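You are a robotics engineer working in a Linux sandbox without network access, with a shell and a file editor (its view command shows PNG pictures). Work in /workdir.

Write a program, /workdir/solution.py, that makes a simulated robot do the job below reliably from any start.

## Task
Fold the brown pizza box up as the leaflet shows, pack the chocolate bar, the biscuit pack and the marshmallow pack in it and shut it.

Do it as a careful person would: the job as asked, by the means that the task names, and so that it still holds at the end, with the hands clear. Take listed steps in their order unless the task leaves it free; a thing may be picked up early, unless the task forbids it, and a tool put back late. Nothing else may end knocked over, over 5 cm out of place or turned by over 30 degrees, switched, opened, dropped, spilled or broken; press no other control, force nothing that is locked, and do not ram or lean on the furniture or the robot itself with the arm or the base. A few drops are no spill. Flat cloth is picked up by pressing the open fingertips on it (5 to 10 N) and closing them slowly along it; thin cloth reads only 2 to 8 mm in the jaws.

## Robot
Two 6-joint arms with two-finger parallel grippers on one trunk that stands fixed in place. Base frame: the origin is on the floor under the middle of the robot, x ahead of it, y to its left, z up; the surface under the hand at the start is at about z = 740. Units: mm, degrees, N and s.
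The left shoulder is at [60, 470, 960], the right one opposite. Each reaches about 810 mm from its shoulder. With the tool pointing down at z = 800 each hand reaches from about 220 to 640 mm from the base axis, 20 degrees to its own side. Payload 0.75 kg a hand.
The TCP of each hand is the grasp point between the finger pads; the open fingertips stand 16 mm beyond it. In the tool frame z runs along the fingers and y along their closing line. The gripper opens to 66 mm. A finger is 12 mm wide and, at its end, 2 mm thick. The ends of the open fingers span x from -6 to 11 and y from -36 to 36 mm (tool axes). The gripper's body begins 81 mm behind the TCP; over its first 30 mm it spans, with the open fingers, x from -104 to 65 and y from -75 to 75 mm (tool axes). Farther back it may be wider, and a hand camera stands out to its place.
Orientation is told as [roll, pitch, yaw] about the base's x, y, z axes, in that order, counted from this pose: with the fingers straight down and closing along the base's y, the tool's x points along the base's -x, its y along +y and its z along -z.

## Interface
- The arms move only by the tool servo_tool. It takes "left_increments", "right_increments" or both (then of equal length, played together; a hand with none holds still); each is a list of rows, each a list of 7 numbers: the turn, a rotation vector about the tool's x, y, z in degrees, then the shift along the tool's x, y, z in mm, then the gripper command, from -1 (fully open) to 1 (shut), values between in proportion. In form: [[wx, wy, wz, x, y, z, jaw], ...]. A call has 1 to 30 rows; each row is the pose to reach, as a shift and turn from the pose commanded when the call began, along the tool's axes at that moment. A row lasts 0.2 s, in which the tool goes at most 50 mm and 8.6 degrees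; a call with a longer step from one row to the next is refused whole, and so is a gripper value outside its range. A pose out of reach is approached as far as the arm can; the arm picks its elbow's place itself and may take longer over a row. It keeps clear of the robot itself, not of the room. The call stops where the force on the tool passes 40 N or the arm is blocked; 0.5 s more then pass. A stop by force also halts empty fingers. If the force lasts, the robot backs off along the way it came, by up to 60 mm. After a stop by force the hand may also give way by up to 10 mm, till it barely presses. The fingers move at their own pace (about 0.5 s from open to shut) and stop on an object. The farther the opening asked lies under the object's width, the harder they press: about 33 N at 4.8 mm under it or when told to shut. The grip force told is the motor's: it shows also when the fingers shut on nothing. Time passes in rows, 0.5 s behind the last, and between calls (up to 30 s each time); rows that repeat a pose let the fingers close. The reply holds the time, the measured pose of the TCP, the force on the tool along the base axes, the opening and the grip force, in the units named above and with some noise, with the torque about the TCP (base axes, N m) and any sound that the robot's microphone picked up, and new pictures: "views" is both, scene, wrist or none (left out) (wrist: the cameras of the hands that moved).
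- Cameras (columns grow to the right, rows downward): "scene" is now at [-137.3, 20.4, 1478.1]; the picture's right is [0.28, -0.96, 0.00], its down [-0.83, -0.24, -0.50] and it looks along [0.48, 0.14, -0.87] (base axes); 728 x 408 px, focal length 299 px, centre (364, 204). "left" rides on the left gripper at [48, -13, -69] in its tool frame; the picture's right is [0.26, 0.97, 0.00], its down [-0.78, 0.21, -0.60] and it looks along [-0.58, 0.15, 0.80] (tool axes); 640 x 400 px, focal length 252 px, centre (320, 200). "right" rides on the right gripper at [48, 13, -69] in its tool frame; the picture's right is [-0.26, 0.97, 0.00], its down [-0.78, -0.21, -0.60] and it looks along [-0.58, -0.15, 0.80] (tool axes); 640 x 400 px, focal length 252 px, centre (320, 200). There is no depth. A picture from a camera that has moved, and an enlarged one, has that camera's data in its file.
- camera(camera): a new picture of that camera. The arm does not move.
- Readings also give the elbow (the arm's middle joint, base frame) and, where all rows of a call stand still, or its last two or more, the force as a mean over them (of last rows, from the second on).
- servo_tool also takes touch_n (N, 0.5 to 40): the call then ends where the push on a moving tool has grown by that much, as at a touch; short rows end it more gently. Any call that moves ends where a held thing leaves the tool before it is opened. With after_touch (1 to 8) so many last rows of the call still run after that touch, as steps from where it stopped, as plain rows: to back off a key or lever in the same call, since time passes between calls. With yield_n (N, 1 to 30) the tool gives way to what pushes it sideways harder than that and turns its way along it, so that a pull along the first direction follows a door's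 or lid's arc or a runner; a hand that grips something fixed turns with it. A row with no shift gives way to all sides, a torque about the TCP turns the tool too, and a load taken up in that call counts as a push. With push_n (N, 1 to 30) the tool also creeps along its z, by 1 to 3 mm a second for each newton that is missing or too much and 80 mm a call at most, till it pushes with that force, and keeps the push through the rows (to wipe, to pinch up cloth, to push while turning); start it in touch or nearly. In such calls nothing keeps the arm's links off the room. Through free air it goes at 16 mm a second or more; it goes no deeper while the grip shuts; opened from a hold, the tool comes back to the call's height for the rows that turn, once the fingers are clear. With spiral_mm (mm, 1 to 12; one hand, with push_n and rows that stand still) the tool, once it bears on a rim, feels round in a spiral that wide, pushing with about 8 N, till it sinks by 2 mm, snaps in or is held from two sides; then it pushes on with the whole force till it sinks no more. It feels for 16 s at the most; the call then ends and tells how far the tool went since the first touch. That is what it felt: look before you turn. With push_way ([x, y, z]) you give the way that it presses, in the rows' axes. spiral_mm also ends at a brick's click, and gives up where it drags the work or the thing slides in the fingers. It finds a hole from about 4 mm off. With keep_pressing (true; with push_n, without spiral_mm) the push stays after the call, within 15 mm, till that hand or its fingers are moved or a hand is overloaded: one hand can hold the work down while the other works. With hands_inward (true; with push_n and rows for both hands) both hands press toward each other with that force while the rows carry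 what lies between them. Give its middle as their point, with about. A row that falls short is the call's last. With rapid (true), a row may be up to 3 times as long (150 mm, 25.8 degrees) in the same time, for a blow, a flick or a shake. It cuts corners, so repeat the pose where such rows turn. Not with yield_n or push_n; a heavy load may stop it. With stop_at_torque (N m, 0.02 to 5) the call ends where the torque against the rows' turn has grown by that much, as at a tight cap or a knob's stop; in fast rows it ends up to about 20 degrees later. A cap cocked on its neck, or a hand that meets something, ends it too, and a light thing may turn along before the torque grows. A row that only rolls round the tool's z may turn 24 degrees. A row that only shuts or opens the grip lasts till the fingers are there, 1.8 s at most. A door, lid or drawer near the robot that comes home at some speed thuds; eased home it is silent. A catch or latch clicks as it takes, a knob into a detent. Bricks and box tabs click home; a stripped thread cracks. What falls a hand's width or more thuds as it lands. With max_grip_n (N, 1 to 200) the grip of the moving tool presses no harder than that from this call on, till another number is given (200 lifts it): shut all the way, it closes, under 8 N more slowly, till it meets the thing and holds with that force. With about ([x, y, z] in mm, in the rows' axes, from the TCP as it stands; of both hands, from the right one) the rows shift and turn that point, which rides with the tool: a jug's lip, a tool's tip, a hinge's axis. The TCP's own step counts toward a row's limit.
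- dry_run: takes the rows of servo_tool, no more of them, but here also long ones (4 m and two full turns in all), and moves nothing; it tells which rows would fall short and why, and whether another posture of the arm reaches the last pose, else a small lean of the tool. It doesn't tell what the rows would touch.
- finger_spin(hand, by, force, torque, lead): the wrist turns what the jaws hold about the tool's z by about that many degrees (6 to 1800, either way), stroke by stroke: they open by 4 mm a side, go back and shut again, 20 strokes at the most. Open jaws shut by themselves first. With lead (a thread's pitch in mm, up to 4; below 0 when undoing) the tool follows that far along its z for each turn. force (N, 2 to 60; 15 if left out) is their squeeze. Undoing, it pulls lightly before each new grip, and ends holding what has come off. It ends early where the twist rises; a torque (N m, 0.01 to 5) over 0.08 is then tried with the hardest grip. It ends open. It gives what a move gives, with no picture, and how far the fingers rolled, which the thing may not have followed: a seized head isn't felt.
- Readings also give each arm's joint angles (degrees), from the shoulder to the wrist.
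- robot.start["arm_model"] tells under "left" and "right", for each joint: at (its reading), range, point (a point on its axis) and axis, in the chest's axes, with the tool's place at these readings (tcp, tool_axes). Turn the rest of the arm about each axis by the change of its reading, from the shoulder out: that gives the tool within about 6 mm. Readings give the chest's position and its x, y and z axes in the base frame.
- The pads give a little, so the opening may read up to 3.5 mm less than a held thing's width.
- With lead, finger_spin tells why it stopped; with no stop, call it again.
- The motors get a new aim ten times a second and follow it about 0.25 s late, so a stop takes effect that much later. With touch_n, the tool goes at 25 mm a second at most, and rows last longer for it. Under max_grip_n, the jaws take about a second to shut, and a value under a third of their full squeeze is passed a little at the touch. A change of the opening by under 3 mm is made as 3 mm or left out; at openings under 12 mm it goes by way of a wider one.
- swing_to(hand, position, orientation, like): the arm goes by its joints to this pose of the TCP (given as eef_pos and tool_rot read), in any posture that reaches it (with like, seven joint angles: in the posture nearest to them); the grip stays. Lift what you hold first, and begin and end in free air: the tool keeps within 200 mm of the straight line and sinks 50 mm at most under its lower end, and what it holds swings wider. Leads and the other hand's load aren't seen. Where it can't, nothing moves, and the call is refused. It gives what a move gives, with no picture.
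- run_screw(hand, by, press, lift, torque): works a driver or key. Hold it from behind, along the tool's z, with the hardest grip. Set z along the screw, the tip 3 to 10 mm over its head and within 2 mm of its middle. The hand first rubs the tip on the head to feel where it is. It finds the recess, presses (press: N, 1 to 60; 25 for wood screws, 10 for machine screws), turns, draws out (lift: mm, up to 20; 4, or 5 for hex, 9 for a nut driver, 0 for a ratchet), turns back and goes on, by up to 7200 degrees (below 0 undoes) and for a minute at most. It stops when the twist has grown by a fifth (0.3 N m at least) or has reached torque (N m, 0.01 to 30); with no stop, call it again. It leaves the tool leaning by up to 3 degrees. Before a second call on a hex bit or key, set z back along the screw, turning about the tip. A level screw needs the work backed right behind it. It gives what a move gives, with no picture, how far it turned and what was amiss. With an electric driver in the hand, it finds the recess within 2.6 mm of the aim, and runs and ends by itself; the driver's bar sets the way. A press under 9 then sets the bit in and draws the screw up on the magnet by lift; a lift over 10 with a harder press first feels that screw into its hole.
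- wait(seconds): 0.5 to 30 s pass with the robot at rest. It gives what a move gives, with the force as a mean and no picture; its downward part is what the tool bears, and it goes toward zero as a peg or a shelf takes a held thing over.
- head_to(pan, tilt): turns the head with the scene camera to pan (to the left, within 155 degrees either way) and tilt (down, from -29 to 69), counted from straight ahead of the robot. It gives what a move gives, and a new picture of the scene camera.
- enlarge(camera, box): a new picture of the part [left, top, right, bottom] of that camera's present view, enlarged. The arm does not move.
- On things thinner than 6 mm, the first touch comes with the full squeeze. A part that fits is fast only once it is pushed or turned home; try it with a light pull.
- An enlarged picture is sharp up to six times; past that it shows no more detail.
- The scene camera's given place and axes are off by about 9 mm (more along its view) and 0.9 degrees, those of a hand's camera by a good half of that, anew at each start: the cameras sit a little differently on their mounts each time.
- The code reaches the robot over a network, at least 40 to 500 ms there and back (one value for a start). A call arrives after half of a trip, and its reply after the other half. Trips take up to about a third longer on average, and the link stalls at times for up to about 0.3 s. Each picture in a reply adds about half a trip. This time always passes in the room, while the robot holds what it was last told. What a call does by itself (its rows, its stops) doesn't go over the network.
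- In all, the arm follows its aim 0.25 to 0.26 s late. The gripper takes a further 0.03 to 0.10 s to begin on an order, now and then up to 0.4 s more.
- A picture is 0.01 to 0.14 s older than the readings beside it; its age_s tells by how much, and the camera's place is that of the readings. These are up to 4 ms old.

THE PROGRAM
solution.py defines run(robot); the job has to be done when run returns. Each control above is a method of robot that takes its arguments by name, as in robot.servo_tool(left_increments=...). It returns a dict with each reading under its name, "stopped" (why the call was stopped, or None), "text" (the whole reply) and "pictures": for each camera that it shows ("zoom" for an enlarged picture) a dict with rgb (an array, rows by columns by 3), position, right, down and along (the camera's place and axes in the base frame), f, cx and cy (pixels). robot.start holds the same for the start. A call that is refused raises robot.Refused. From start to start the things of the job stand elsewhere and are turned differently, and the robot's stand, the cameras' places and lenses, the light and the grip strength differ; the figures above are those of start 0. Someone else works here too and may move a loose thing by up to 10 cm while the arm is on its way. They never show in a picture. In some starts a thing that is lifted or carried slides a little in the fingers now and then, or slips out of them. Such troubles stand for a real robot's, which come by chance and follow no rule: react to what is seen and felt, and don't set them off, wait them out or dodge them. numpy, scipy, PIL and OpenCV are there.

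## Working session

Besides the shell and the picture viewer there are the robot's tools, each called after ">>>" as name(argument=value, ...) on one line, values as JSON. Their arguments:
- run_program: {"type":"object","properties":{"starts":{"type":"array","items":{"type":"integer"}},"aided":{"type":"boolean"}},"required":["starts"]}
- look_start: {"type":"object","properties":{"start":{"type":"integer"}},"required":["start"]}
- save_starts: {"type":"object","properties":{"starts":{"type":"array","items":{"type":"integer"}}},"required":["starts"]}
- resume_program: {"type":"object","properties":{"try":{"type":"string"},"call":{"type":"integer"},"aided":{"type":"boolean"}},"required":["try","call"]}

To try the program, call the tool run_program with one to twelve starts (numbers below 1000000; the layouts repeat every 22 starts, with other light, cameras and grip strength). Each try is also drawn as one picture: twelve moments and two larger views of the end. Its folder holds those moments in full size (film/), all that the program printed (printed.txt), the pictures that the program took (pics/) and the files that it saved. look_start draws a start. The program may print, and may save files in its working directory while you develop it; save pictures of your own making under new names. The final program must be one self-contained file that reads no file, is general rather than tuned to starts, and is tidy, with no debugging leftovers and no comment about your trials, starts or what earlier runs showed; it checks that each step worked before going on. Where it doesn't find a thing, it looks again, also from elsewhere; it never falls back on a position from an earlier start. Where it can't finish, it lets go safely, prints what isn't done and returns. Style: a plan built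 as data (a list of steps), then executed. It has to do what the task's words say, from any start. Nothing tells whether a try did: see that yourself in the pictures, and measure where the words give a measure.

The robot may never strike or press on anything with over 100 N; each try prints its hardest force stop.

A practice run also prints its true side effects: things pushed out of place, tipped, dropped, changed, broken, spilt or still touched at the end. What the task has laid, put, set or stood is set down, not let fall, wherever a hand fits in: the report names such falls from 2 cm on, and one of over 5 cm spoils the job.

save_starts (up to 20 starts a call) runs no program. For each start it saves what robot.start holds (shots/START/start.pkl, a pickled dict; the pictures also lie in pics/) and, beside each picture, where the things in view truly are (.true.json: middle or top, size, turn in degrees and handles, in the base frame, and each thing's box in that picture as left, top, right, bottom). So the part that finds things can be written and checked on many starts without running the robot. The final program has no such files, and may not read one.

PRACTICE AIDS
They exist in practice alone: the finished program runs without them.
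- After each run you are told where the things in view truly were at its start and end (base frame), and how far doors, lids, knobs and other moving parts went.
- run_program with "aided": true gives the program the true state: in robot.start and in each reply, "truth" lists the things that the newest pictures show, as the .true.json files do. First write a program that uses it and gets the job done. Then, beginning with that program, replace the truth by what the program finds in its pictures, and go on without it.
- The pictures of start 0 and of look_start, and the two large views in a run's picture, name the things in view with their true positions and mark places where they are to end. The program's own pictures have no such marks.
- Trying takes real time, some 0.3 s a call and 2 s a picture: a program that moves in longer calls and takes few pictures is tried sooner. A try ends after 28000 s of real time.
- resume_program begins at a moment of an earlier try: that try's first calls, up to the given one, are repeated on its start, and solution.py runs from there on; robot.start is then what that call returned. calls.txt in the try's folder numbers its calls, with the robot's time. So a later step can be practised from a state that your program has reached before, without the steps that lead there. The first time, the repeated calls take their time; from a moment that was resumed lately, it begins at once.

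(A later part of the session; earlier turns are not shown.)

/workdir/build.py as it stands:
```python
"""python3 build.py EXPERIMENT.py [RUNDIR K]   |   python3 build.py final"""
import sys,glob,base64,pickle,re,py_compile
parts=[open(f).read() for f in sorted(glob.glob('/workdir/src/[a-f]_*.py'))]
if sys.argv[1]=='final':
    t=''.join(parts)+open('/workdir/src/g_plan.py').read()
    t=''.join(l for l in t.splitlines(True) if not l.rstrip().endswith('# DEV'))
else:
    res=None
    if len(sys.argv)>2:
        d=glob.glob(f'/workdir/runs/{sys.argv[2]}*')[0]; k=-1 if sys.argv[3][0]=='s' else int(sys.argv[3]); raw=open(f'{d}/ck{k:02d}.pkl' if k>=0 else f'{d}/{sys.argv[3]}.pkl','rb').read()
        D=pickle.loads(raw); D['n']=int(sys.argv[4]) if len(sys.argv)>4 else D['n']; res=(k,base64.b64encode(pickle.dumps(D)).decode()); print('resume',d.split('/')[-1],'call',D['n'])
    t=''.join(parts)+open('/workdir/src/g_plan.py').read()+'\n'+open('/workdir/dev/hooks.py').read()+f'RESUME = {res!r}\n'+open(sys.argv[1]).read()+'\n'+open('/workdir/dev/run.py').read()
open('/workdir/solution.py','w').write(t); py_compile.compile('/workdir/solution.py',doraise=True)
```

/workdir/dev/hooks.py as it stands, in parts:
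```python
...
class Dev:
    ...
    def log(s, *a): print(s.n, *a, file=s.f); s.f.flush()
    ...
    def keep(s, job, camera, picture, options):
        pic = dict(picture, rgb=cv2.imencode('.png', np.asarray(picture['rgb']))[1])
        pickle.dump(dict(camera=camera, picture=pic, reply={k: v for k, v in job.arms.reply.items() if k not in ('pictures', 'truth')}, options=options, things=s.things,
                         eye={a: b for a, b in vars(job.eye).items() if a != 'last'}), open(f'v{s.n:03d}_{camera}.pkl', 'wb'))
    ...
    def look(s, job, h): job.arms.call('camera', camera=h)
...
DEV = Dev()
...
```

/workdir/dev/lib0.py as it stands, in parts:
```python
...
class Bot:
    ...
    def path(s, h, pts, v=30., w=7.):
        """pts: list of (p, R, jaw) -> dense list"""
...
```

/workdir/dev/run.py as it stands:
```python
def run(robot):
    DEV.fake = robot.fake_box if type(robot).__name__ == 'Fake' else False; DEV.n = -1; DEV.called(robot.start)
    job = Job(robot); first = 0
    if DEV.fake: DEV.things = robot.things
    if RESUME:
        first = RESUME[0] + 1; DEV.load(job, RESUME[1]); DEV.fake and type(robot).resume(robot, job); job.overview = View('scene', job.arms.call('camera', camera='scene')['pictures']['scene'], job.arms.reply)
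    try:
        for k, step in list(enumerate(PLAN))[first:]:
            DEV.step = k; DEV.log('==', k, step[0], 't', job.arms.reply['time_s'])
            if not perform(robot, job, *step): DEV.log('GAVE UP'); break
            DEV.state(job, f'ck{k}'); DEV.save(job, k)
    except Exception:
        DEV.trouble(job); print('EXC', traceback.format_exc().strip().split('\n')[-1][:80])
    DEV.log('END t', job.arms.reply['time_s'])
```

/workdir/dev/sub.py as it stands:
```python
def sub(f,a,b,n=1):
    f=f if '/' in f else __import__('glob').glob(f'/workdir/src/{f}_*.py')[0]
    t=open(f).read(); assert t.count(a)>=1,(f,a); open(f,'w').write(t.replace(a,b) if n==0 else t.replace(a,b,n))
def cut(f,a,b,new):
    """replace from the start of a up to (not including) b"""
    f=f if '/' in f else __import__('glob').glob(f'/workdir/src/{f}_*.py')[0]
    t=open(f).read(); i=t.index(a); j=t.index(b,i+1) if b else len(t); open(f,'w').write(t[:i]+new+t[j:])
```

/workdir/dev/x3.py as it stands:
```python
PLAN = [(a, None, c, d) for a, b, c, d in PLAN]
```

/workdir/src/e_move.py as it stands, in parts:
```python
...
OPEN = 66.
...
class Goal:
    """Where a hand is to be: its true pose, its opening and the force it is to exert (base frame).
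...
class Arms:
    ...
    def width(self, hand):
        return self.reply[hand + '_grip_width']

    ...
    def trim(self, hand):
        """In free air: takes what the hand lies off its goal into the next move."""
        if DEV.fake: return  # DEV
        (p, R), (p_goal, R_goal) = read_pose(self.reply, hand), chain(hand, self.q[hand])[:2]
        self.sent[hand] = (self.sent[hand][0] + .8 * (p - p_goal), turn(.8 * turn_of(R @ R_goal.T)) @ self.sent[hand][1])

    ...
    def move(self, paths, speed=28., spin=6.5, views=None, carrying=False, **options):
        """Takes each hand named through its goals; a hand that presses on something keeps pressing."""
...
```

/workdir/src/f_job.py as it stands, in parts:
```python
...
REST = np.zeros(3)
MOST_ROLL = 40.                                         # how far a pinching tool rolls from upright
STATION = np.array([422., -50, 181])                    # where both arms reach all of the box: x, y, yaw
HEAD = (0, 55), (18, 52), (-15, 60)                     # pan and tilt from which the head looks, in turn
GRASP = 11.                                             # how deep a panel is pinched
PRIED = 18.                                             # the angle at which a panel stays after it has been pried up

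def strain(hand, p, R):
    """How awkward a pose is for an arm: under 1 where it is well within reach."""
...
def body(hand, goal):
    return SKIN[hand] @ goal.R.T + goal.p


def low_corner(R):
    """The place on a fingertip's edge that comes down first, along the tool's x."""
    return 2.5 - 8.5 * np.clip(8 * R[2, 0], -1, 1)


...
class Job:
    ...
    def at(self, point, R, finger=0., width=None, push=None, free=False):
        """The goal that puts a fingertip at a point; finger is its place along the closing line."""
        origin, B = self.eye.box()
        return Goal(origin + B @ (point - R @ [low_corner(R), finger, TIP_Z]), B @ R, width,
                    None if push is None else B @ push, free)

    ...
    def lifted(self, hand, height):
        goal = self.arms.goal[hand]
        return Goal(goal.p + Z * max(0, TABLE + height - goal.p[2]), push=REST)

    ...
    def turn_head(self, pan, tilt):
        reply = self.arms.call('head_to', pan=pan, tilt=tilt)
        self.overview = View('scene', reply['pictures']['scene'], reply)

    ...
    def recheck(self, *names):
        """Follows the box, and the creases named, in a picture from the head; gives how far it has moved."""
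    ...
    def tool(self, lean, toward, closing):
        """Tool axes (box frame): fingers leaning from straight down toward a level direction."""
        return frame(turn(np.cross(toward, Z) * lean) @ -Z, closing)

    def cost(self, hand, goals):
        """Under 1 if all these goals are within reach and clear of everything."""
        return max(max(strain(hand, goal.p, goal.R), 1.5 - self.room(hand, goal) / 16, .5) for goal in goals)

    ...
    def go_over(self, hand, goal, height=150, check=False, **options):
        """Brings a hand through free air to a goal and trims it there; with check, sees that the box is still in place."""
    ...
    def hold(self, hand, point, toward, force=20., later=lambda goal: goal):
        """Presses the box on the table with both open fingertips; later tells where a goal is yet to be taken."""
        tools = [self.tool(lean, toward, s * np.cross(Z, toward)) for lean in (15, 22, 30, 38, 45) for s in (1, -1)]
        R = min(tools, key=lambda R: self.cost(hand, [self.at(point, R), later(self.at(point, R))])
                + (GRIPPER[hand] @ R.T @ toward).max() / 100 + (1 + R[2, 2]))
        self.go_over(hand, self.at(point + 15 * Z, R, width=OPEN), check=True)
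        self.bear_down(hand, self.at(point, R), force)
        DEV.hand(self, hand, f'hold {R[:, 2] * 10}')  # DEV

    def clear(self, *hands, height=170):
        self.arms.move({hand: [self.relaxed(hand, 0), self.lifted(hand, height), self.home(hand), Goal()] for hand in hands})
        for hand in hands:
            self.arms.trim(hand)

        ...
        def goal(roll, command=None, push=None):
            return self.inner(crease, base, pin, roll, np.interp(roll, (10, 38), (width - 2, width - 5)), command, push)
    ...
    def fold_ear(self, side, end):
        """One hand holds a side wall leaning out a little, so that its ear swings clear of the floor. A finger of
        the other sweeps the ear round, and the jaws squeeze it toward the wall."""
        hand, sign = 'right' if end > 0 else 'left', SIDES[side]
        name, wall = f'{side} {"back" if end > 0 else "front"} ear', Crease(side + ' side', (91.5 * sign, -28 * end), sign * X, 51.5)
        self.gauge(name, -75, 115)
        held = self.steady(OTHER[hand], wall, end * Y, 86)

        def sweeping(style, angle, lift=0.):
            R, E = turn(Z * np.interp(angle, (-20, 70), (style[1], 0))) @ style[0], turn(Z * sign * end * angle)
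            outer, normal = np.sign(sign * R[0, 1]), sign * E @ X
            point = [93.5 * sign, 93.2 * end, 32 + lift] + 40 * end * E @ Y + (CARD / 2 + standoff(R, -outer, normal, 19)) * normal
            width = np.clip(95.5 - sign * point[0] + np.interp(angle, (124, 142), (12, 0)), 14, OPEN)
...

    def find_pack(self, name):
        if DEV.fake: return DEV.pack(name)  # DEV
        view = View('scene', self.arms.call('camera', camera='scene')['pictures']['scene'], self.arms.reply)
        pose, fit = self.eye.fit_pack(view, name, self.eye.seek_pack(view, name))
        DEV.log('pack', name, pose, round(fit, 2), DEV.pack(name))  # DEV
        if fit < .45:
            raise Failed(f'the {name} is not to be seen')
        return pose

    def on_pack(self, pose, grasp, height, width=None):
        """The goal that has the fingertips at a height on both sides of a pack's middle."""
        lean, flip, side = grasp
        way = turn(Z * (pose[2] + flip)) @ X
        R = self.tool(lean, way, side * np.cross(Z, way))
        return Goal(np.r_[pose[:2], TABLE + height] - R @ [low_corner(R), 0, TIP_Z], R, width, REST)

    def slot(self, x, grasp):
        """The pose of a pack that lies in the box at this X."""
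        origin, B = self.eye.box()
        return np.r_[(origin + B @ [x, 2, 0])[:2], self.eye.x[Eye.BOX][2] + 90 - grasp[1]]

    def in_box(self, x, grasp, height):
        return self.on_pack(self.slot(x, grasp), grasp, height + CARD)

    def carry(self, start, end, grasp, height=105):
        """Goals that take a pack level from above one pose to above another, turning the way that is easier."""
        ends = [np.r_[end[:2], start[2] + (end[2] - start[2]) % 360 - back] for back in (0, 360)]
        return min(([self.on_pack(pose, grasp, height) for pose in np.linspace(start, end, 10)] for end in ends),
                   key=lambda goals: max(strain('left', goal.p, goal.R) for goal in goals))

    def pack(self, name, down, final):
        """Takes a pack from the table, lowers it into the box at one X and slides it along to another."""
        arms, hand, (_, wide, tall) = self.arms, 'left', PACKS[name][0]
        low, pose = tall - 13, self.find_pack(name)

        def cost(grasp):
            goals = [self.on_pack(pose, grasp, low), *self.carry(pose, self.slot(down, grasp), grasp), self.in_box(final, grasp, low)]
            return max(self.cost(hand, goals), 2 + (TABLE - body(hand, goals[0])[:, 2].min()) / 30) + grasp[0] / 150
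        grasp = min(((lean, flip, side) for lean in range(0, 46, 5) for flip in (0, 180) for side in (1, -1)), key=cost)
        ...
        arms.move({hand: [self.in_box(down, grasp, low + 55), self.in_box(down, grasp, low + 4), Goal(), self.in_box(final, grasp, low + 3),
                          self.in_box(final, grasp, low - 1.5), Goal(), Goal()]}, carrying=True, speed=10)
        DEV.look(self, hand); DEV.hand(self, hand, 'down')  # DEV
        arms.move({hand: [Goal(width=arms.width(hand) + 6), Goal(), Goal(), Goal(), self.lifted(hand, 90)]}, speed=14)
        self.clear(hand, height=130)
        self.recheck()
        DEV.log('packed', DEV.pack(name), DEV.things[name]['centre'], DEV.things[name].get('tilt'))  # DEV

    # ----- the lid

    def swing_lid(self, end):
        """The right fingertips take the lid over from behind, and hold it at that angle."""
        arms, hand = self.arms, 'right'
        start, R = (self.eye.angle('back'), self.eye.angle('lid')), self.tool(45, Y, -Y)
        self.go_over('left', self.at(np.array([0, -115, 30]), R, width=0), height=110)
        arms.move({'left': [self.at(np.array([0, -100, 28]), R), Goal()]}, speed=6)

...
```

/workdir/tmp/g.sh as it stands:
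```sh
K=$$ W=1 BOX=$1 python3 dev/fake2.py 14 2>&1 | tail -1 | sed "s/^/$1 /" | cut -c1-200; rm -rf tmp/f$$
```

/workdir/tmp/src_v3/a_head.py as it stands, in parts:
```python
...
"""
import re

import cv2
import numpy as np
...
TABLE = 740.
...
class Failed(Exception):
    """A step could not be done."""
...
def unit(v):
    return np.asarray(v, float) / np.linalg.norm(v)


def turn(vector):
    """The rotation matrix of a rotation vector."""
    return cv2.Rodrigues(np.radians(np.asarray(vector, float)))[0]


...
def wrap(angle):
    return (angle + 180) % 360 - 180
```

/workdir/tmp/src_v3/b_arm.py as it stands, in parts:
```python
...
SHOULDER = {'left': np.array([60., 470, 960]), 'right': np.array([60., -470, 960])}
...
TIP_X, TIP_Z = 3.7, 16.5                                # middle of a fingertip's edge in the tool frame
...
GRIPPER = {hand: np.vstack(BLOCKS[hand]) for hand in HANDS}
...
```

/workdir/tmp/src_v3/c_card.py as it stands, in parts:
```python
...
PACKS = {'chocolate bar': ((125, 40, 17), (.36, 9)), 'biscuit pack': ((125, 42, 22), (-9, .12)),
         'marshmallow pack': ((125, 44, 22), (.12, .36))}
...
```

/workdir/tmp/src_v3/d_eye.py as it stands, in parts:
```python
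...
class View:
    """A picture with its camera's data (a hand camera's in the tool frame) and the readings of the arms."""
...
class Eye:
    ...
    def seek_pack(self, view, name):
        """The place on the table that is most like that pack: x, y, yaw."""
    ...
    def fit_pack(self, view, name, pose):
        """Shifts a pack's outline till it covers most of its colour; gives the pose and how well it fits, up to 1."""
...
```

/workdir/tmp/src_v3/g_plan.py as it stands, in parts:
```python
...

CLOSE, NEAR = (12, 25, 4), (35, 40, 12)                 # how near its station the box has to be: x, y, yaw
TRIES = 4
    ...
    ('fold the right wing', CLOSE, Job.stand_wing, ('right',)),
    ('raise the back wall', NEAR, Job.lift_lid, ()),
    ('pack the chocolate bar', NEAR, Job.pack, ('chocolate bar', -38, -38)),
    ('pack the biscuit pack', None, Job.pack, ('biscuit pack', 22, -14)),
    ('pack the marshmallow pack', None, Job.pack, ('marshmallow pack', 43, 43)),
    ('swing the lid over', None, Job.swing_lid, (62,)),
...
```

```bash
cd /workdir; cat > tmp/e.py <<'E'
import sys; sys.path.insert(0,'/workdir/dev')
from sub import *
sub('f',"STATION = np.array([422., -50, 181])","STATION = np.array([418., -44, 182])")
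sub('g',"CLOSE, NEAR = (12, 25, 4), (35, 40, 12)  ","CLOSE, NEAR = (10, 14, 3.5), (14, 20, 180)")
cut('f',"        tools = [self.tool(lean, toward, s * np.cross(Z, toward))","        self.go_over(hand, self.at(point + 15 * Z",'''        tools = [turn(Z * veer * toward[1]) @ self.tool(lean, toward, s * np.cross(Z, toward))
                 for lean in (15, 22, 30, 38, 45) for s in (1, -1) for veer in (0, 25)]
        R = min(tools, key=lambda R: self.cost(hand, [self.at(point, R), later(self.at(point, R))])
                + (GRIPPER[hand] @ R.T @ toward).max() / 100 + (1 + R[2, 2]) + abs(R[0, 2]) / 4)
''')
sub('f',"(91.5 * sign, -28 * end)","(91.5 * sign, -40 * end)")
sub('g',"('raise the back wall', NEAR,","('raise the back wall', CLOSE,")
E
python3 tmp/e.py; python3 build.py dev/x3.py; for b in "[418,-44,182]" "[408,-58,178.5]" "[408,-30,178.5]" "[428,-58,178.5]" "[428,-30,178.5]" "[408,-58,185.5]" "[408,-30,185.5]" "[428,-58,185.5]" "[428,-30,185.5]"; do echo "$b"; done | xargs -P2 -n1 bash tmp/g.sh | sort
```

```text
[408,-30,178.5] 1:20r6 3:21rf 4:22lP 6:14rP 10:21rf 13:9r6 17:17r6
[408,-30,185.5] 1:20r6 2:22l6 3:11rr 4:7lP 6:13l6 9:22rP 10:21rf 13:12r6 14:22l6 15:21l6 17:20r6
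[408,-58,178.5] 1:18r6 3:25rf 4:22lP 5:23l6 6:14rP 7:20lf 8:21lf 9:16lf 10:20lf 11:20lf 12:20lf 13:6lf 14:24lf 16:17l6 17:17r6
[408,-58,185.5] 1:19r6 2:25l6 3:12rr 4:7lP 7:25r6 8:16lf 9:22rP 10:16l6 11:16l6 12:16l6 13:12r6 14:23l6 15:22l6 17:19r6
[418,-44,182] 1:19r6 2:23r6 3:12rf 4:25lP 5:23l6 6:16l6 7:23r6 8:18lf 9:24lf 10:19l6 11:19l6 12:19l6 13:11r6 17:19r6
[428,-30,178.5] 1:20r6 3:9rr 6:21l6 7:20lf 8:22l6 9:23lf 10:-2rr 11:22l6 12:22l6 13:5rf 17:19r6
[428,-30,185.5] 1:21r6 2:25l6 3:11rf 5:20l6 6:14l6 7:20r6 8:22lf 10:18l6 11:18l6 12:18l6 13:13r6 17:21r6
[428,-58,178.5] 1:19r6 3:20rf 6:19l6 7:5lf 8:11lf 9:3lf 10:7lf 11:7lf 12:7lf 13:10r6 14:12lf 16:20l6 17:18r6
[428,-58,185.5] 1:20r6 2:24r6 3:15rr 5:21l6 6:18l6 8:6lf 9:12lf 10:13lf 11:13lf 12:13lf 13:4lf 14:23l6 15:23l6 16:18l6 17:20r6
```

```bash
cd /workdir; cat > tmp/e.py <<'E'
import sys; sys.path.insert(0,'/workdir/dev')
from sub import *
cut('f',"    def find_pack(self","    def on_pack(self",'''    def find_pack(self, name):
        """Where a pack lies on the table: x, y, yaw."""
        for pan, tilt in HEAD:
            self.turn_head(pan, tilt)
            if DEV.fake: return DEV.pack(name)  # DEV
            pose, fit = self.eye.fit_pack(self.overview, name, self.eye.seek_pack(self.overview, name))
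            DEV.log('pack', name, pose, round(fit, 2), DEV.pack(name))  # DEV
            if fit > .45:
                return pose
        raise Failed(f'the {name} is not to be seen')

    def close_look(self, name, pose):
        """The pose of a pack in the picture that the last move brought from the left hand."""
        if DEV.fake: return pose  # DEV
        near, fit = self.eye.fit_pack(View('left', self.arms.reply['pictures']['left'], self.arms.reply), name, pose)
        DEV.log('near', near, round(fit, 2), DEV.pack(name)); DEV.keep(self, 'left', self.arms.reply['pictures']['left'], {})  # DEV
        if fit < .6 or np.linalg.norm(near - pose) > 22:
            raise Failed(f'the {name} is no longer where it was')
        return near

''')
cut('f',"    def pack(self","    # ----- the lid",'''    def draw_near(self, name, pose):
        """Draws a pack that lies too far out toward the left shoulder, with the fingertips resting on its top."""
        arms, hand, tall = self.arms, 'left', PACKS[name][0][2]
        out = unit(np.r_[pose[:2] - SHOULDER[hand][:2], 0])
        way = turn(Z * pose[2]) @ X
        way *= np.sign(way @ np.cross(Z, out))

        def above(R, pose, height, shift=0.):
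            return Goal(np.r_[pose[:2], TABLE + tall + height] - shift * out - R @ [low_corner(R), 0, TIP_Z], R, 40, REST)
        R = min((self.tool(lean, out, s * np.cross(Z, out)) for lean in (25, 32, 39, 46) for s in (1, -1)),
                key=lambda R: max(.6, strain(hand, above(R, pose, 0).p, R)) + 1 + R[2, 2])
        self.go_over(hand, above(R, pose, 25), height=100, views='wrist')
        pose = self.close_look(name, pose)
        pull = np.clip(np.linalg.norm(pose[:2] - SHOULDER[hand][:2]) - 560, 30, 110)
        arms.move({hand: [above(R, pose, 8), above(R, pose, -PRESS), Goal(), Goal()]}, speed=6)
        DEV.hand(self, hand, 'on top'); DEV.log(arms.pose(hand)[0] - arms.goal[hand].p)  # DEV
        arms.move({hand: [above(R, pose, -PRESS, pull), Goal()]}, speed=10)
        DEV.look(self, hand); DEV.hand(self, hand, 'drawn'); DEV.log(arms.pose(hand)[0] - arms.goal[hand].p, DEV.pack(name))  # DEV
        if DEV.fake: DEV.things[name]['centre'] = np.array(DEV.things[name]['centre']) - pull * out  # DEV
        self.clear(hand, height=90)

    def choose_grasp(self, name, pose, down):
        """The best way to hold a pack for its whole journey (lean, flip, side), and what that costs."""
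        low = PACKS[name][0][2] - 13

        def cost(grasp):
            goals = [self.on_pack(pose, grasp, low), *self.carry(pose, self.slot(down, grasp), grasp), self.in_box(down, grasp, low)]
            return max(self.cost('left', goals), 2 + (TABLE - body('left', goals[0])[:, 2].min()) / 30)
        return min((cost(grasp) + grasp[0] / 150, grasp) for grasp in product(range(0, 46, 5), (0, 180), (1, -1)))

    def pack(self, name, down, final):
        """Takes a pack from the table, lowers it into the box at one X and slides it along to another."""
        arms, hand, (_, wide, tall) = self.arms, 'left', PACKS[name][0]
        for _ in range(3):
            pose = self.find_pack(name)
            cost, grasp = self.choose_grasp(name, pose, down)
            DEV.log('grasp', grasp, round(cost, 2))  # DEV
            if cost < 1.3 or np.linalg.norm(pose[:2] - SHOULDER[hand][:2]) < 570:
                break
            self.draw_near(name, pose)
        low = tall - 13
        self.go_over(hand, self.on_pack(pose, grasp, 70, OPEN), height=130, views='wrist')
        pose = self.close_look(name, pose)
        arms.move({hand: [self.on_pack(pose, grasp, tall + 14), Goal()]}, speed=14, views='wrist')
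        arms.trim(hand)
        pose = self.close_look(name, pose)
        arms.move({hand: [self.on_pack(pose, grasp, tall + 14), self.on_pack(pose, grasp, low), Goal()]}, speed=10)
        arms.trim(hand)
        arms.move({hand: [Goal(), Goal(width=0)] + [Goal()] * 8}, max_grip_n=GRIP)
        DEV.hand(self, hand, 'gripped')  # DEV
        if DEV.fake: arms.reply['left_grip_width'] = wide  # DEV
        if abs(arms.width(hand) - wide) > 6:
            raise Failed(f'the {name} is not between the fingers')
        arms.move({hand: self.carry(pose, self.slot(down, grasp), grasp) + [Goal()]}, carrying=True, speed=22, views='wrist')
        arms.trim(hand)
        DEV.hand(self, hand, 'above')  # DEV
        self.recheck()
        arms.move({hand: [self.in_box(down, grasp, low + 55), self.in_box(down, grasp, low + 18), self.in_box(max(final, down - 4), grasp, low + 4), Goal(),
                          self.in_box(final, grasp, low + 3), self.in_box(final, grasp, low - 1.5), Goal(), Goal()]}, carrying=True, speed=10)
        DEV.look(self, hand); DEV.hand(self, hand, 'down')  # DEV
        arms.move({hand: [Goal(width=arms.width(hand) + 7), Goal(), Goal(), Goal(), self.lifted(hand, 90)]}, speed=14)
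        self.clear(hand, height=130)
        self.recheck()
        t = DEV.things[name]; b = DEV.things['brown pizza box']; DEV.log('packed', turn(-Z * b['yaw']) @ (np.array(t['centre']) - b['centre']), wrap(t['yaw'] - b['yaw']), t.get('tilt'))  # DEV

''')
sub('a',"import re\n","import re\nfrom itertools import product\n")
sub('f',"PRIED = 18. ","GRIP, PRESS = 5, 5\nPRIED = 18. ")
sub('g',"('chocolate bar', -38, -38)","('chocolate bar', -42, -42)")
sub('g',"('biscuit pack', 22, -14)","('biscuit pack', 20, -11)")
sub('g',"('marshmallow pack', 43, 43)","('marshmallow pack', 48, 44)")
E
python3 tmp/e.py; cat > dev/x4.py <<'E'
PLAN = PLAN[:2] + [(a, CLOSE if 'choc' in a else None, c, d) for a, b, c, d in PLAN[14:17]]
TRIES = 3
E
python3 build.py dev/x4.py; python3 dev/fake2.py 15 21 7 12 2>&1 | cut -c1-250; grep -E "grasp|TROUB" tmp/f0/log.txt
```

```text
start 15 calls 62 pics 34 s 129  
start 21 calls 62 pics 34 s 129  
start 7 calls 56 pics 31 s 113  
start 12 calls 61 pics 34 s 126  
20 grasp (35, 0, -1) 1.02
32 grasp (30, 180, -1) 0.71
44 grasp (5, 0, -1) 1.36
50 grasp (20, 0, 1) 0.81
```

```bash
cd /workdir; cat >> dev/x4.py <<'E'
def vary(job):
    global GRIP, PRESS
    if int(job.arms.robot.start['left_eef_pos'][0] * 10) % 2: GRIP, PRESS = 12, 9
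    print('GRIP', GRIP)
PLAN.insert(2, ('vary', None, vary, ()))
E
python3 build.py dev/x4.py
```

```text
(no output)
```

>>> run_program(starts=[15,21,34,29,39,112], aided=true)

```text
start 15: the program ran to its end; ended at 215 s after 67 calls; force stops 0; side effects: none; picture: runs/071_start15/film.png
truly, at the start (base frame, mm): brown pizza box middle [450.0, -85.0, 741.0], turned -165.0 degrees; chocolate bar middle [369.0, 263.0, 748.0], turned 92.0 degrees; brown pizza box inside top [451.0, -86.0, 743.0], turned -165.0 degrees; biscuit pack middle [543.0, 279.0, 751.0], turned -107.0 degrees; marshmallow pack middle [685.0, 267.0, 751.0], turned 78.0 degrees; brown pizza box right front ear middle [306.0, 4.0, 741.0], turned to -0.0 degrees (shut 90.0, open 0.0); brown pizza box right side middle [337.0, -114.0, 741.0], turned to -0.0 degrees (shut 90.0, open 0.0); brown pizza box front wall middle [419.0, 34.0, 741.0], turned to -0.0 degrees (shut 90.0, open 0.0); brown pizza box wall top middle [412.0, 62.0, 741.0], turned to -0.0 degrees (shut 90.0, open 0.0); brown pizza box right back ear middle [368.0, -232.0, 741.0], turned to 0.0 degrees (shut 90.0, open 0.0); brown pizza box inner wall middle [405.0, 89.0, 741.0], turned to 0.0 degrees (shut 90.0, open 0.0); brown pizza box back wall middle [481.0, -203.0, 741.0], turned to -0.0 degrees (shut 90.0, open 0.0); brown pizza box left front ear middle [532.0, 64.0, 741.0], turned to -0.0 degrees (shut 90.0, open 0.0); brown pizza box left side middle [564.0, -55.0, 741.0], turned to 0.0 degrees (shut 90.0, open 0.0); brown pizza box right lid wing middle [408.0, -347.0, 741.0], turned to 0.0 degrees (shut 90.0, open 0.0); brown pizza box left back ear middle [595.0, -173.0, 741.0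], turned to 0.0 degrees (shut 90.0, open 0.0)
truly, at the end (base frame, mm): brown pizza box middle [425.0, -59.0, 741.0], turned -176.0 degrees; chocolate bar middle [479.0, -61.0, 751.0], turned 94.0 degrees; brown pizza box inside top [425.0, -61.0, 743.0], turned -176.0 degrees; biscuit pack middle [437.0, -62.0, 754.0], turned -86.0 degrees; marshmallow pack middle [384.0, -64.0, 754.0], turned 95.0 degrees; brown pizza box right lid wing middle [337.0, -310.0, 742.0], turned to 0.0 degrees (shut 90.0, open 0.0); brown pizza box lid flap middle [452.0, -410.0, 742.0], turned to 0.0 degrees (shut 90.0, open 0.0); brown pizza box lid middle [444.0, -298.0, 741.0], turned to -0.0 degrees (shut 90.0, open 0.0); brown pizza box right back ear middle [318.0, -190.0, 742.0], turned to 0.0 degrees (shut 90.0, open 0.0); brown pizza box inner wall middle [411.0, 120.0, 742.0], turned to -0.0 degrees (shut 90.0, open 0.0); brown pizza box wall top middle [413.0, 91.0, 742.0], turned to -0.0 degrees (shut 90.0, open 0.0); brown pizza box back wall middle [434.0, -181.0, 741.0], turned to 0.0 degrees (shut 90.0, open 0.0); brown pizza box right front ear middle [299.0, 54.0, 742.0], turned to 0.0 degrees (shut 90.0, open 0.0); brown pizza box left lid wing middle [551.0, -293.0, 742.0], turned to 0.1 degrees (shut 90.0, open 0.0); brown pizza box front wall middle [415.0, 62.0, 742.0], turned to 0.0 degrees (shut 90.0, open 0.0)
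truly, parts that move: brown pizza box right front ear turns from 90 (shut) to 0 (open) degrees: -0 at the start, -0 to -0 on the way, 0 at the end; brown pizza box right side turns from 90 (shut) to 0 (open) degrees: -0 at the start, -0 to -0 on the way, 0 at the end; brown pizza box front wall turns from 90 (shut) to 0 (open) degrees: -0 at the start, -0 to -0 on the way, 0 at the end; brown pizza box wall top turns from 90 (shut) to 0 (open) degrees: -0 at the start, -0 to -0 on the way, -0 at the end; brown pizza box right back ear turns from 90 (shut) to 0 (open) degrees: 0 at the start, 0 to 0 on the way, 0 at the end; brown pizza box inner wall turns from 90 (shut) to 0 (open) degrees: 0 at the start, 0 to 0 on the way, -0 at the end; brown pizza box back wall turns from 90 (shut) to 0 (open) degrees: -0 at the start, -0 to -0 on the way, 0 at the end; brown pizza box left front ear turns from 90 (shut) to 0 (open) degrees: -0 at the start, -0 to -0 on the way, 0 at the end
GRIP 5

start 21: the program ran to its end; ended at 216 s after 85 calls; force stops 0; side effects: none; picture: runs/071_start21/film.png
truly, at the start (base frame, mm): brown pizza box middle [443.0, -88.0, 741.0], turned -159.0 degrees; chocolate bar middle [395.0, 243.0, 748.0], turned 85.0 degrees; brown pizza box inside top [443.0, -89.0, 743.0], turned -159.0 degrees; biscuit pack middle [465.0, 300.0, 751.0], turned -87.0 degrees; marshmallow pack middle [670.0, 276.0, 751.0], turned 84.0 degrees; brown pizza box right front ear middle [289.0, -15.0, 741.0], turned to -0.0 degrees (shut 90.0, open 0.0); brown pizza box right side middle [333.0, -130.0, 741.0], turned to 0.0 degrees (shut 90.0, open 0.0); brown pizza box inner wall middle [378.0, 80.0, 741.0], turned to 0.0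 degrees (shut 90.0, open 0.0); brown pizza box front wall middle [399.0, 26.0, 741.0], turned to -0.0 degrees (shut 90.0, open 0.0); brown pizza box wall top middle [388.0, 53.0, 741.0], turned to -0.0 degrees (shut 90.0, open 0.0); brown pizza box left front ear middle [508.0, 68.0, 741.0], turned to -0.0 degrees (shut 90.0, open 0.0); brown pizza box right back ear middle [377.0, -243.0, 741.0], turned to 0.0 degrees (shut 90.0, open 0.0); brown pizza box back wall middle [486.0, -202.0, 741.0], turned to -0.0 degrees (shut 90.0, open 0.0); brown pizza box left side middle [552.0, -46.0, 741.0], turned to 0.0 degrees (shut 90.0, open 0.0)
truly, at the end (base frame, mm): brown pizza box middle [425.0, -54.0, 741.0], turned -176.0 degrees; chocolate bar middle [479.0, -53.0, 751.0], turned 95.0 degrees; brown pizza box inside top [425.0, -55.0, 743.0], turned -176.0 degrees; biscuit pack middle [436.0, -53.0, 754.0], turned -87.0 degrees; marshmallow pack middle [383.0, -52.0, 754.0], turned 94.0 degrees; brown pizza box right lid wing middle [335.0, -303.0, 742.0], turned to 0.1 degrees (shut 90.0, open 0.0); brown pizza box lid flap middle [449.0, -405.0, 742.0], turned to 0.0 degrees (shut 90.0, open 0.0); brown pizza box lid middle [441.0, -292.0, 741.0], turned to -0.0 degrees (shut 90.0, open 0.0); brown pizza box inner wall middle [413.0, 126.0, 742.0], turned to -0.0 degrees (shut 90.0, open 0.0); brown pizza box right back ear middle [317.0, -183.0, 742.0], turned to 0.0 degrees (shut 90.0, open 0.0); brown pizza box wall top middle [415.0, 97.0, 742.0], turned to -0.0 degrees (shut 90.0, open 0.0); brown pizza box back wall middle [433.0, -176.0, 741.0], turned to 0.0 degrees (shut 90.0, open 0.0); brown pizza box right front ear middle [300.0, 61.0, 742.0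], turned to 0.0 degrees (shut 90.0, open 0.0); brown pizza box left lid wing middle [549.0, -289.0, 742.0], turned to 0.1 degrees (shut 90.0, open 0.0); brown pizza box front wall middle [417.0, 68.0, 742.0], turned to 0.0 degrees (shut 90.0, open 0.0)
truly, parts that move: brown pizza box right front ear turns from 90 (shut) to 0 (open) degrees: -0 at the start, -0 to -0 on the way, 0 at the end; brown pizza box right side turns from 90 (shut) to 0 (open) degrees: 0 at the start, 0 to 0 on the way, 0 at the end; brown pizza box inner wall turns from 90 (shut) to 0 (open) degrees: 0 at the start, 0 to 0 on the way, -0 at the end; brown pizza box front wall turns from 90 (shut) to 0 (open) degrees: -0 at the start, -0 to -0 on the way, 0 at the end; brown pizza box wall top turns from 90 (shut) to 0 (open) degrees: -0 at the start, -0 to -0 on the way, -0 at the end; brown pizza box left front ear turns from 90 (shut) to 0 (open) degrees: -0 at the start, -0 to -0 on the way, 0 at the end; brown pizza box right back ear turns from 90 (shut) to 0 (open) degrees: 0 at the start, 0 to 0 on the way, 0 at the end; brown pizza box back wall turns from 90 (shut) to 0 (open) degrees: -0 at the start, -0 to -0 on the way, 0 at the end
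GRIP 5

start 34: the program ran to its end; ended at 178 s after 67 calls; force stops 0; side effects: none; picture: runs/071_start34/film.png
truly, at the start (base frame, mm): brown pizza box middle [370.0, -39.0, 741.0], turned -173.0 degrees; chocolate bar middle [311.0, 282.0, 748.0], turned -68.0 degrees; brown pizza box inside top [370.0, -41.0, 743.0], turned -173.0 degrees; biscuit pack middle [531.0, 270.0, 751.0], turned 97.0 degrees; marshmallow pack middle [622.0, 261.0, 751.0], turned -104.0 degrees; brown pizza box right side middle [253.0, -54.0, 741.0], turned to -0.0 degrees (shut 90.0, open 0.0); brown pizza box inner wall middle [347.0, 139.0, 741.0], turned to 0.0 degrees (shut 90.0, open 0.0); brown pizza box right back ear middle [269.0, -174.0, 741.0], turned to 0.0 degrees (shut 90.0, open 0.0); brown pizza box right front ear middle [238.0, 68.0, 741.0], turned to -0.0 degrees (shut 90.0, open 0.0); brown pizza box wall top middle [351.0, 111.0, 741.0], turned to -0.0 degrees (shut 90.0, open 0.0); brown pizza box back wall middle [385.0, -160.0, 741.0], turned to -0.0 degrees (shut 90.0, open 0.0); brown pizza box front wall middle [354.0, 82.0, 741.0], turned to -0.0 degrees (shut 90.0, open 0.0); brown pizza box left front ear middle [470.0, 98.0, 741.0], turned to -0.0 degrees (shut 90.0, open 0.0); brown pizza box left side middle [486.0, -24.0, 741.0], turned to 0.0 degrees (shut 90.0, open 0.0); brown pizza box left back ear middle [501.0, -145.0, 741.0], turned to 0.0 degrees (shut 90.0, open 0.0); brown pizza box right lid wing middle [294.0, -293.0, 741.0], turned to 0.0 degrees (shut 90.0, open 0.0)
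truly, at the end (base frame, mm): brown pizza box middle [419.0, -46.0, 741.0], turned -177.0 degrees; chocolate bar middle [474.0, -48.0, 751.0], turned 92.0 degrees; brown pizza box inside top [419.0, -47.0, 743.0], turned -177.0 degrees; biscuit pack middle [431.0, -49.0, 754.0], turned 93.0 degrees; marshmallow pack middle [378.0, -49.0, 754.0], turned -87.0 degrees; brown pizza box right lid wing middle [326.0, -294.0, 742.0], turned to 0.1 degrees (shut 90.0, open 0.0); brown pizza box lid flap middle [440.0, -397.0, 742.0], turned to 0.0 degrees (shut 90.0, open 0.0); brown pizza box lid middle [433.0, -284.0, 742.0], turned to -0.0 degrees (shut 90.0, open 0.0); brown pizza box inner wall middle [409.0, 134.0, 742.0], turned to 0.0 degrees (shut 90.0, open 0.0); brown pizza box right back ear middle [310.0, -174.0, 742.0], turned to 0.1 degrees (shut 90.0, open 0.0); brown pizza box wall top middle [411.0, 105.0, 742.0], turned to 0.0 degrees (shut 90.0, open 0.0); brown pizza box right front ear middle [295.0, 70.0, 742.0], turned to 0.0 degrees (shut 90.0, open 0.0); brown pizza box back wall middle [426.0, -168.0, 741.0], turned to 0.0 degrees (shut 90.0, open 0.0); brown pizza box left lid wing middle [540.0, -282.0, 742.0], turned to 0.1 degrees (shut 90.0, open 0.0); brown pizza box front wall middle [412.0, 76.0, 742.0], turned to 0.0 degrees (shut 90.0, open 0.0)
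truly, parts that move: brown pizza box right side turns from 90 (shut) to 0 (open) degrees: -0 at the start, -0 to -0 on the way, 0 at the end; brown pizza box inner wall turns from 90 (shut) to 0 (open) degrees: 0 at the start, 0 to 0 on the way, 0 at the end; brown pizza box right back ear turns from 90 (shut) to 0 (open) degrees: 0 at the start, 0 to 0.1 on the way, 0.1 at the end; brown pizza box right front ear turns from 90 (shut) to 0 (open) degrees: -0 at the start, -0 to -0 on the way, 0 at the end; brown pizza box wall top turns from 90 (shut) to 0 (open) degrees: -0 at the start, -0 to -0 on the way, 0 at the end; brown pizza box back wall turns from 90 (shut) to 0 (open) degrees: -0 at the start, -0 to -0 on the way, 0 at the end; brown pizza box front wall turns from 90 (shut) to 0 (open) degrees: -0 at the start, -0 to -0 on the way, 0 at the end; brown pizza box left front ear turns from 90 (shut) to 0 (open) degrees: -0 at the start, -0 to -0 on the way, 0 at the end
GRIP 5

start 29: the program ran to its end; ended at 200 s after 74 calls; force stops 0; side effects: none; picture: runs/071_start29/film.png
truly, at the start (base frame, mm): brown pizza box middle [466.0, -68.0, 741.0], turned -179.0 degrees; chocolate bar middle [562.0, 355.0, 748.0], turned 2.0 degrees; brown pizza box inside top [466.0, -70.0, 743.0], turned -179.0 degrees; biscuit pack middle [369.0, 295.0, 751.0], turned -180.0 degrees; marshmallow pack middle [568.0, 227.0, 751.0], turned -14.0 degrees; brown pizza box right front ear middle [347.0, 52.0, 741.0], turned to -0.0 degrees (shut 90.0, open 0.0); brown pizza box right side middle [349.0, -70.0, 741.0], turned to 0.0 degrees (shut 90.0, open 0.0); brown pizza box front wall middle [464.0, 54.0, 741.0], turned to -0.0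 degrees (shut 90.0, open 0.0); brown pizza box wall top middle [464.0, 83.0, 741.0], turned to -0.0 degrees (shut 90.0, open 0.0); brown pizza box inner wall middle [463.0, 112.0, 741.0], turned to 0.0 degrees (shut 90.0, open 0.0); brown pizza box right back ear middle [352.0, -192.0, 741.0], turned to 0.0 degrees (shut 90.0, open 0.0); brown pizza box back wall middle [469.0, -190.0, 741.0], turned to -0.0 degrees (shut 90.0, open 0.0); brown pizza box left front ear middle [581.0, 57.0, 741.0], turned to -0.0 degrees (shut 90.0, open 0.0); brown pizza box left side middle [584.0, -66.0, 741.0], turned to 0.0 degrees (shut 90.0, open 0.0); brown pizza box left back ear middle [586.0, -188.0, 741.0], turned to 0.0 degrees (shut 90.0, open 0.0); brown pizza box right lid wing middle [364.0, -313.0, 741.0], turned to 0.0 degrees (shut 90.0, open 0.0)
truly, at the end (base frame, mm): brown pizza box middle [430.0, -47.0, 741.0], turned -179.0 degrees; chocolate bar middle [484.0, -48.0, 751.0], turned -87.0 degrees; brown pizza box inside top [430.0, -49.0, 743.0], turned -179.0 degrees; biscuit pack middle [441.0, -51.0, 754.0], turned -89.0 degrees; marshmallow pack middle [388.0, -48.0, 754.0], turned -88.0 degrees; brown pizza box right lid wing middle [328.0, -292.0, 742.0], turned to 0.0 degrees (shut 90.0, open 0.0); brown pizza box lid flap middle [438.0, -399.0, 742.0], turned to 0.0 degrees (shut 90.0, open 0.0); brown pizza box lid middle [435.0, -286.0, 741.0], turned to -0.0 degrees (shut 90.0, open 0.0); brown pizza box inner wall middle [427.0, 132.0, 742.0], turned to 0.0 degrees (shut 90.0, open 0.0); brown pizza box right back ear middle [316.0, -171.0, 742.0], turned to 0.0 degrees (shut 90.0, open 0.0); brown pizza box wall top middle [427.0, 104.0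, 742.0], turned to 0.0 degrees (shut 90.0, open 0.0); brown pizza box right front ear middle [311.0, 73.0, 742.0], turned to 0.0 degrees (shut 90.0, open 0.0); brown pizza box back wall middle [433.0, -170.0, 741.0], turned to 0.0 degrees (shut 90.0, open 0.0); brown pizza box left lid wing middle [542.0, -288.0, 742.0], turned to 0.1 degrees (shut 90.0, open 0.0); brown pizza box front wall middle [428.0, 75.0, 742.0], turned to 0.0 degrees (shut 90.0, open 0.0)
truly, parts that move: brown pizza box right front ear turns from 90 (shut) to 0 (open) degrees: -0 at the start, -0 to -0 on the way, 0 at the end; brown pizza box right side turns from 90 (shut) to 0 (open) degrees: 0 at the start, 0 to 0 on the way, 0 at the end; brown pizza box front wall turns from 90 (shut) to 0 (open) degrees: -0 at the start, -0 to -0 on the way, 0 at the end; brown pizza box wall top turns from 90 (shut) to 0 (open) degrees: -0 at the start, -0 to -0 on the way, 0 at the end; brown pizza box inner wall turns from 90 (shut) to 0 (open) degrees: 0 at the start, 0 to 0 on the way, 0 at the end; brown pizza box right back ear turns from 90 (shut) to 0 (open) degrees: 0 at the start, 0 to 0 on the way, 0 at the end; brown pizza box back wall turns from 90 (shut) to 0 (open) degrees: -0 at the start, -0 to -0 on the way, 0 at the end; brown pizza box left front ear turns from 90 (shut) to 0 (open) degrees: -0 at the start, -0 to -0 on the way, 0 at the end
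GRIP 12

start 39: the program ran to its end; ended at 213 s after 68 calls; force stops 0; side effects: none; picture: runs/071_start39/film.png
truly, at the start (base frame, mm): brown pizza box middle [379.0, -68.0, 741.0], turned -169.0 degrees; chocolate bar middle [324.0, 289.0, 748.0], turned -55.0 degrees; brown pizza box inside top [379.0, -70.0, 743.0], turned -169.0 degrees; biscuit pack middle [474.0, 273.0, 751.0], turned -113.0 degrees; marshmallow pack middle [650.0, 206.0, 751.0], turned 102.0 degrees; brown pizza box right side middle [264.0, -90.0, 741.0], turned to -0.0 degrees (shut 90.0, open 0.0); brown pizza box back wall middle [402.0, -188.0, 741.0], turned to -0.0 degrees (shut 90.0, open 0.0); brown pizza box front wall middle [356.0, 52.0, 741.0], turned to -0.0 degrees (shut 90.0, open 0.0); brown pizza box right back ear middle [288.0, -210.0, 741.0], turned to 0.0 degrees (shut 90.0, open 0.0); brown pizza box right front ear middle [241.0, 30.0, 741.0], turned to -0.0 degrees (shut 90.0, open 0.0); brown pizza box left side middle [494.0, -45.0, 741.0], turned to 0.0 degrees (shut 90.0, open 0.0); brown pizza box wall top middle [350.0, 80.0, 741.0], turned to 0.0 degrees (shut 90.0, open 0.0); brown pizza box inner wall middle [345.0, 108.0, 741.0], turned to 0.0 degrees (shut 90.0, open 0.0); brown pizza box left back ear middle [517.0, -165.0, 741.0], turned to 0.0 degrees (shut 90.0, open 0.0); brown pizza box left front ear middle [470.0, 75.0, 741.0], turned to -0.0 degrees (shut 90.0, open 0.0); brown pizza box lid middle [425.0, -303.0, 741.0], turned to -0.0 degrees (shut 90.0, open 0.0)
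truly, at the end (base frame, mm): brown pizza box middle [414.0, -56.0, 741.0], turned -176.0 degrees; chocolate bar middle [465.0, -55.0, 751.0], turned 95.0 degrees; brown pizza box inside top [414.0, -57.0, 743.0], turned -176.0 degrees; biscuit pack middle [425.0, -65.0, 754.0], turned 95.0 degrees; marshmallow pack middle [374.0, -65.0, 754.0], turned 94.0 degrees; brown pizza box right lid wing middle [325.0, -306.0, 742.0], turned to 0.0 degrees (shut 90.0, open 0.0); brown pizza box lid flap middle [440.0, -407.0, 742.0], turned to 0.0 degrees (shut 90.0, open 0.0); brown pizza box lid middle [432.0, -294.0, 741.0], turned to -0.0 degrees (shut 90.0, open 0.0); brown pizza box right back ear middle [307.0, -186.0, 742.0], turned to 0.0 degrees (shut 90.0, open 0.0); brown pizza box inner wall middle [401.0, 123.0, 742.0], turned to -0.0 degrees (shut 90.0, open 0.0); brown pizza box wall top middle [403.0, 95.0, 742.0], turned to -0.0 degrees (shut 90.0, open 0.0); brown pizza box back wall middle [423.0, -178.0, 741.0], turned to 0.0 degrees (shut 90.0, open 0.0); brown pizza box left lid wing middle [539.0, -290.0, 742.0], turned to 0.1 degrees (shut 90.0, open 0.0); brown pizza box right front ear middle [288.0, 58.0, 742.0], turned to 0.0 degrees (shut 90.0, open 0.0); brown pizza box front wall middle [405.0, 66.0, 742.0], turned to 0.0 degrees (shut 90.0, open 0.0)
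truly, parts that move: brown pizza box right side turns from 90 (shut) to 0 (open) degrees: -0 at the start, -0 to -0 on the way, 0 at the end; brown pizza box back wall turns from 90 (shut) to 0 (open) degrees: -0 at the start, -0 to -0 on the way, 0 at the end; brown pizza box front wall turns from 90 (shut) to 0 (open) degrees: -0 at the start, -0 to -0 on the way, 0 at the end; brown pizza box right back ear turns from 90 (shut) to 0 (open) degrees: 0 at the start, 0 to 0 on the way, 0 at the end; brown pizza box right front ear turns from 90 (shut) to 0 (open) degrees: -0 at the start, -0 to -0 on the way, 0 at the end; brown pizza box left side turns from 90 (shut) to 0 (open) degrees: 0 at the start, 0 to 0 on the way, 0 at the end; brown pizza box wall top turns from 90 (shut) to 0 (open) degrees: 0 at the start, 0 to 0 on the way, -0 at the end; brown pizza box inner wall turns from 90 (shut) to 0 (open) degrees: 0 at the start, 0 to 0 on the way, -0 at the end
GRIP 12

start 112: the program ran to its end; ended at 153 s after 67 calls; force stops 0; side effects: none; picture: runs/071_start112/film.png
truly, at the start (base frame, mm): brown pizza box middle [416.0, -27.0, 741.0], turned 167.0 degrees; chocolate bar middle [250.0, 296.0, 748.0], turned -74.0 degrees; brown pizza box inside top [416.0, -29.0, 743.0], turned 167.0 degrees; biscuit pack middle [335.0, 285.0, 751.0], turned -102.0 degrees; marshmallow pack middle [497.0, 266.0, 751.0], turned -69.0 degrees; brown pizza box right side middle [302.0, -2.0, 741.0], turned to -0.0 degrees (shut 90.0, open 0.0); brown pizza box right back ear middle [276.0, -120.0, 741.0], turned to 0.0 degrees (shut 90.0, open 0.0); brown pizza box right front ear middle [329.0, 118.0, 741.0], turned to -0.0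 degrees (shut 90.0, open 0.0); brown pizza box inner wall middle [456.0, 148.0, 741.0], turned to 0.0 degrees (shut 90.0, open 0.0); brown pizza box back wall middle [390.0, -147.0, 741.0], turned to -0.0 degrees (shut 90.0, open 0.0); brown pizza box wall top middle [450.0, 120.0, 741.0], turned to 0.0 degrees (shut 90.0, open 0.0); brown pizza box front wall middle [443.0, 92.0, 741.0], turned to -0.0 degrees (shut 90.0, open 0.0); brown pizza box right lid wing middle [259.0, -241.0, 741.0], turned to 0.0 degrees (shut 90.0, open 0.0); brown pizza box left side middle [531.0, -53.0, 741.0], turned to 0.0 degrees (shut 90.0, open 0.0); brown pizza box lid middle [364.0, -261.0, 741.0], turned to -0.0 degrees (shut 90.0, open 0.0); brown pizza box left back ear middle [504.0, -172.0, 741.0], turned to 0.0 degrees (shut 90.0, open 0.0)
truly, at the end (base frame, mm): brown pizza box middle [423.0, -40.0, 742.0], turned 179.0 degrees; chocolate bar middle [250.0, 296.0, 748.0], turned -74.0 degrees; brown pizza box inside top [423.0, -42.0, 743.0], turned 179.0 degrees; biscuit pack middle [335.0, 285.0, 751.0], turned -102.0 degrees; marshmallow pack middle [497.0, 266.0, 751.0], turned -69.0 degrees; brown pizza box lid flap middle [416.0, -392.0, 742.0], turned to 0.0 degrees (shut 90.0, open 0.0); brown pizza box right lid wing middle [311.0, -281.0, 742.0], turned to 0.1 degrees (shut 90.0, open 0.0); brown pizza box lid middle [418.0, -280.0, 741.0], turned to 0.0 degrees (shut 90.0, open 0.0); brown pizza box inner wall middle [427.0, 139.0, 742.0], turned to -0.0 degrees (shut 90.0, open 0.0); brown pizza box right back ear middle [304.0, -160.0, 742.0], turned to 0.0 degrees (shut 90.0, open 0.0); brown pizza box right front ear middle [308.0, 84.0, 742.0],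 turned to 0.0 degrees (shut 90.0, open 0.0); brown pizza box wall top middle [426.0, 111.0, 742.0], turned to -0.0 degrees (shut 90.0, open 0.0); brown pizza box left lid wing middle [525.0, -285.0, 742.0], turned to 0.1 degrees (shut 90.0, open 0.0); brown pizza box back wall middle [421.0, -163.0, 742.0], turned to -0.0 degrees (shut 90.0, open 0.0); brown pizza box front wall middle [425.0, 82.0, 742.0], turned to 0.0 degrees (shut 90.0, open 0.0)
truly, parts that move: brown pizza box right side turns from 90 (shut) to 0 (open) degrees: -0 at the start, -0 to -0 on the way, 0 at the end; brown pizza box right back ear turns from 90 (shut) to 0 (open) degrees: 0 at the start, 0 to 0 on the way, 0 at the end; brown pizza box right front ear turns from 90 (shut) to 0 (open) degrees: -0 at the start, -0 to -0 on the way, 0 at the end; brown pizza box inner wall turns from 90 (shut) to 0 (open) degrees: 0 at the start, 0 to 0 on the way, -0 at the end; brown pizza box back wall turns from 90 (shut) to 0 (open) degrees: -0 at the start, -0 to -0 on the way, -0 at the end; brown pizza box wall top turns from 90 (shut) to 0 (open) degrees: 0 at the start, 0 to 0 on the way, -0 at the end; brown pizza box front wall turns from 90 (shut) to 0 (open) degrees: -0 at the start, -0 to -0 on the way, 0 at the end; brown pizza box right lid wing turns from 90 (shut) to 0 (open) degrees: 0 at the start, 0 to 0.1 on the way, 0.1 at the end
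GRIP 5
pack the chocolate bar: the chocolate bar is not to be seen
pack the chocolate bar: the chocolate bar is not to be seen
pack the chocolate bar: the chocolate bar is not to be seen
```

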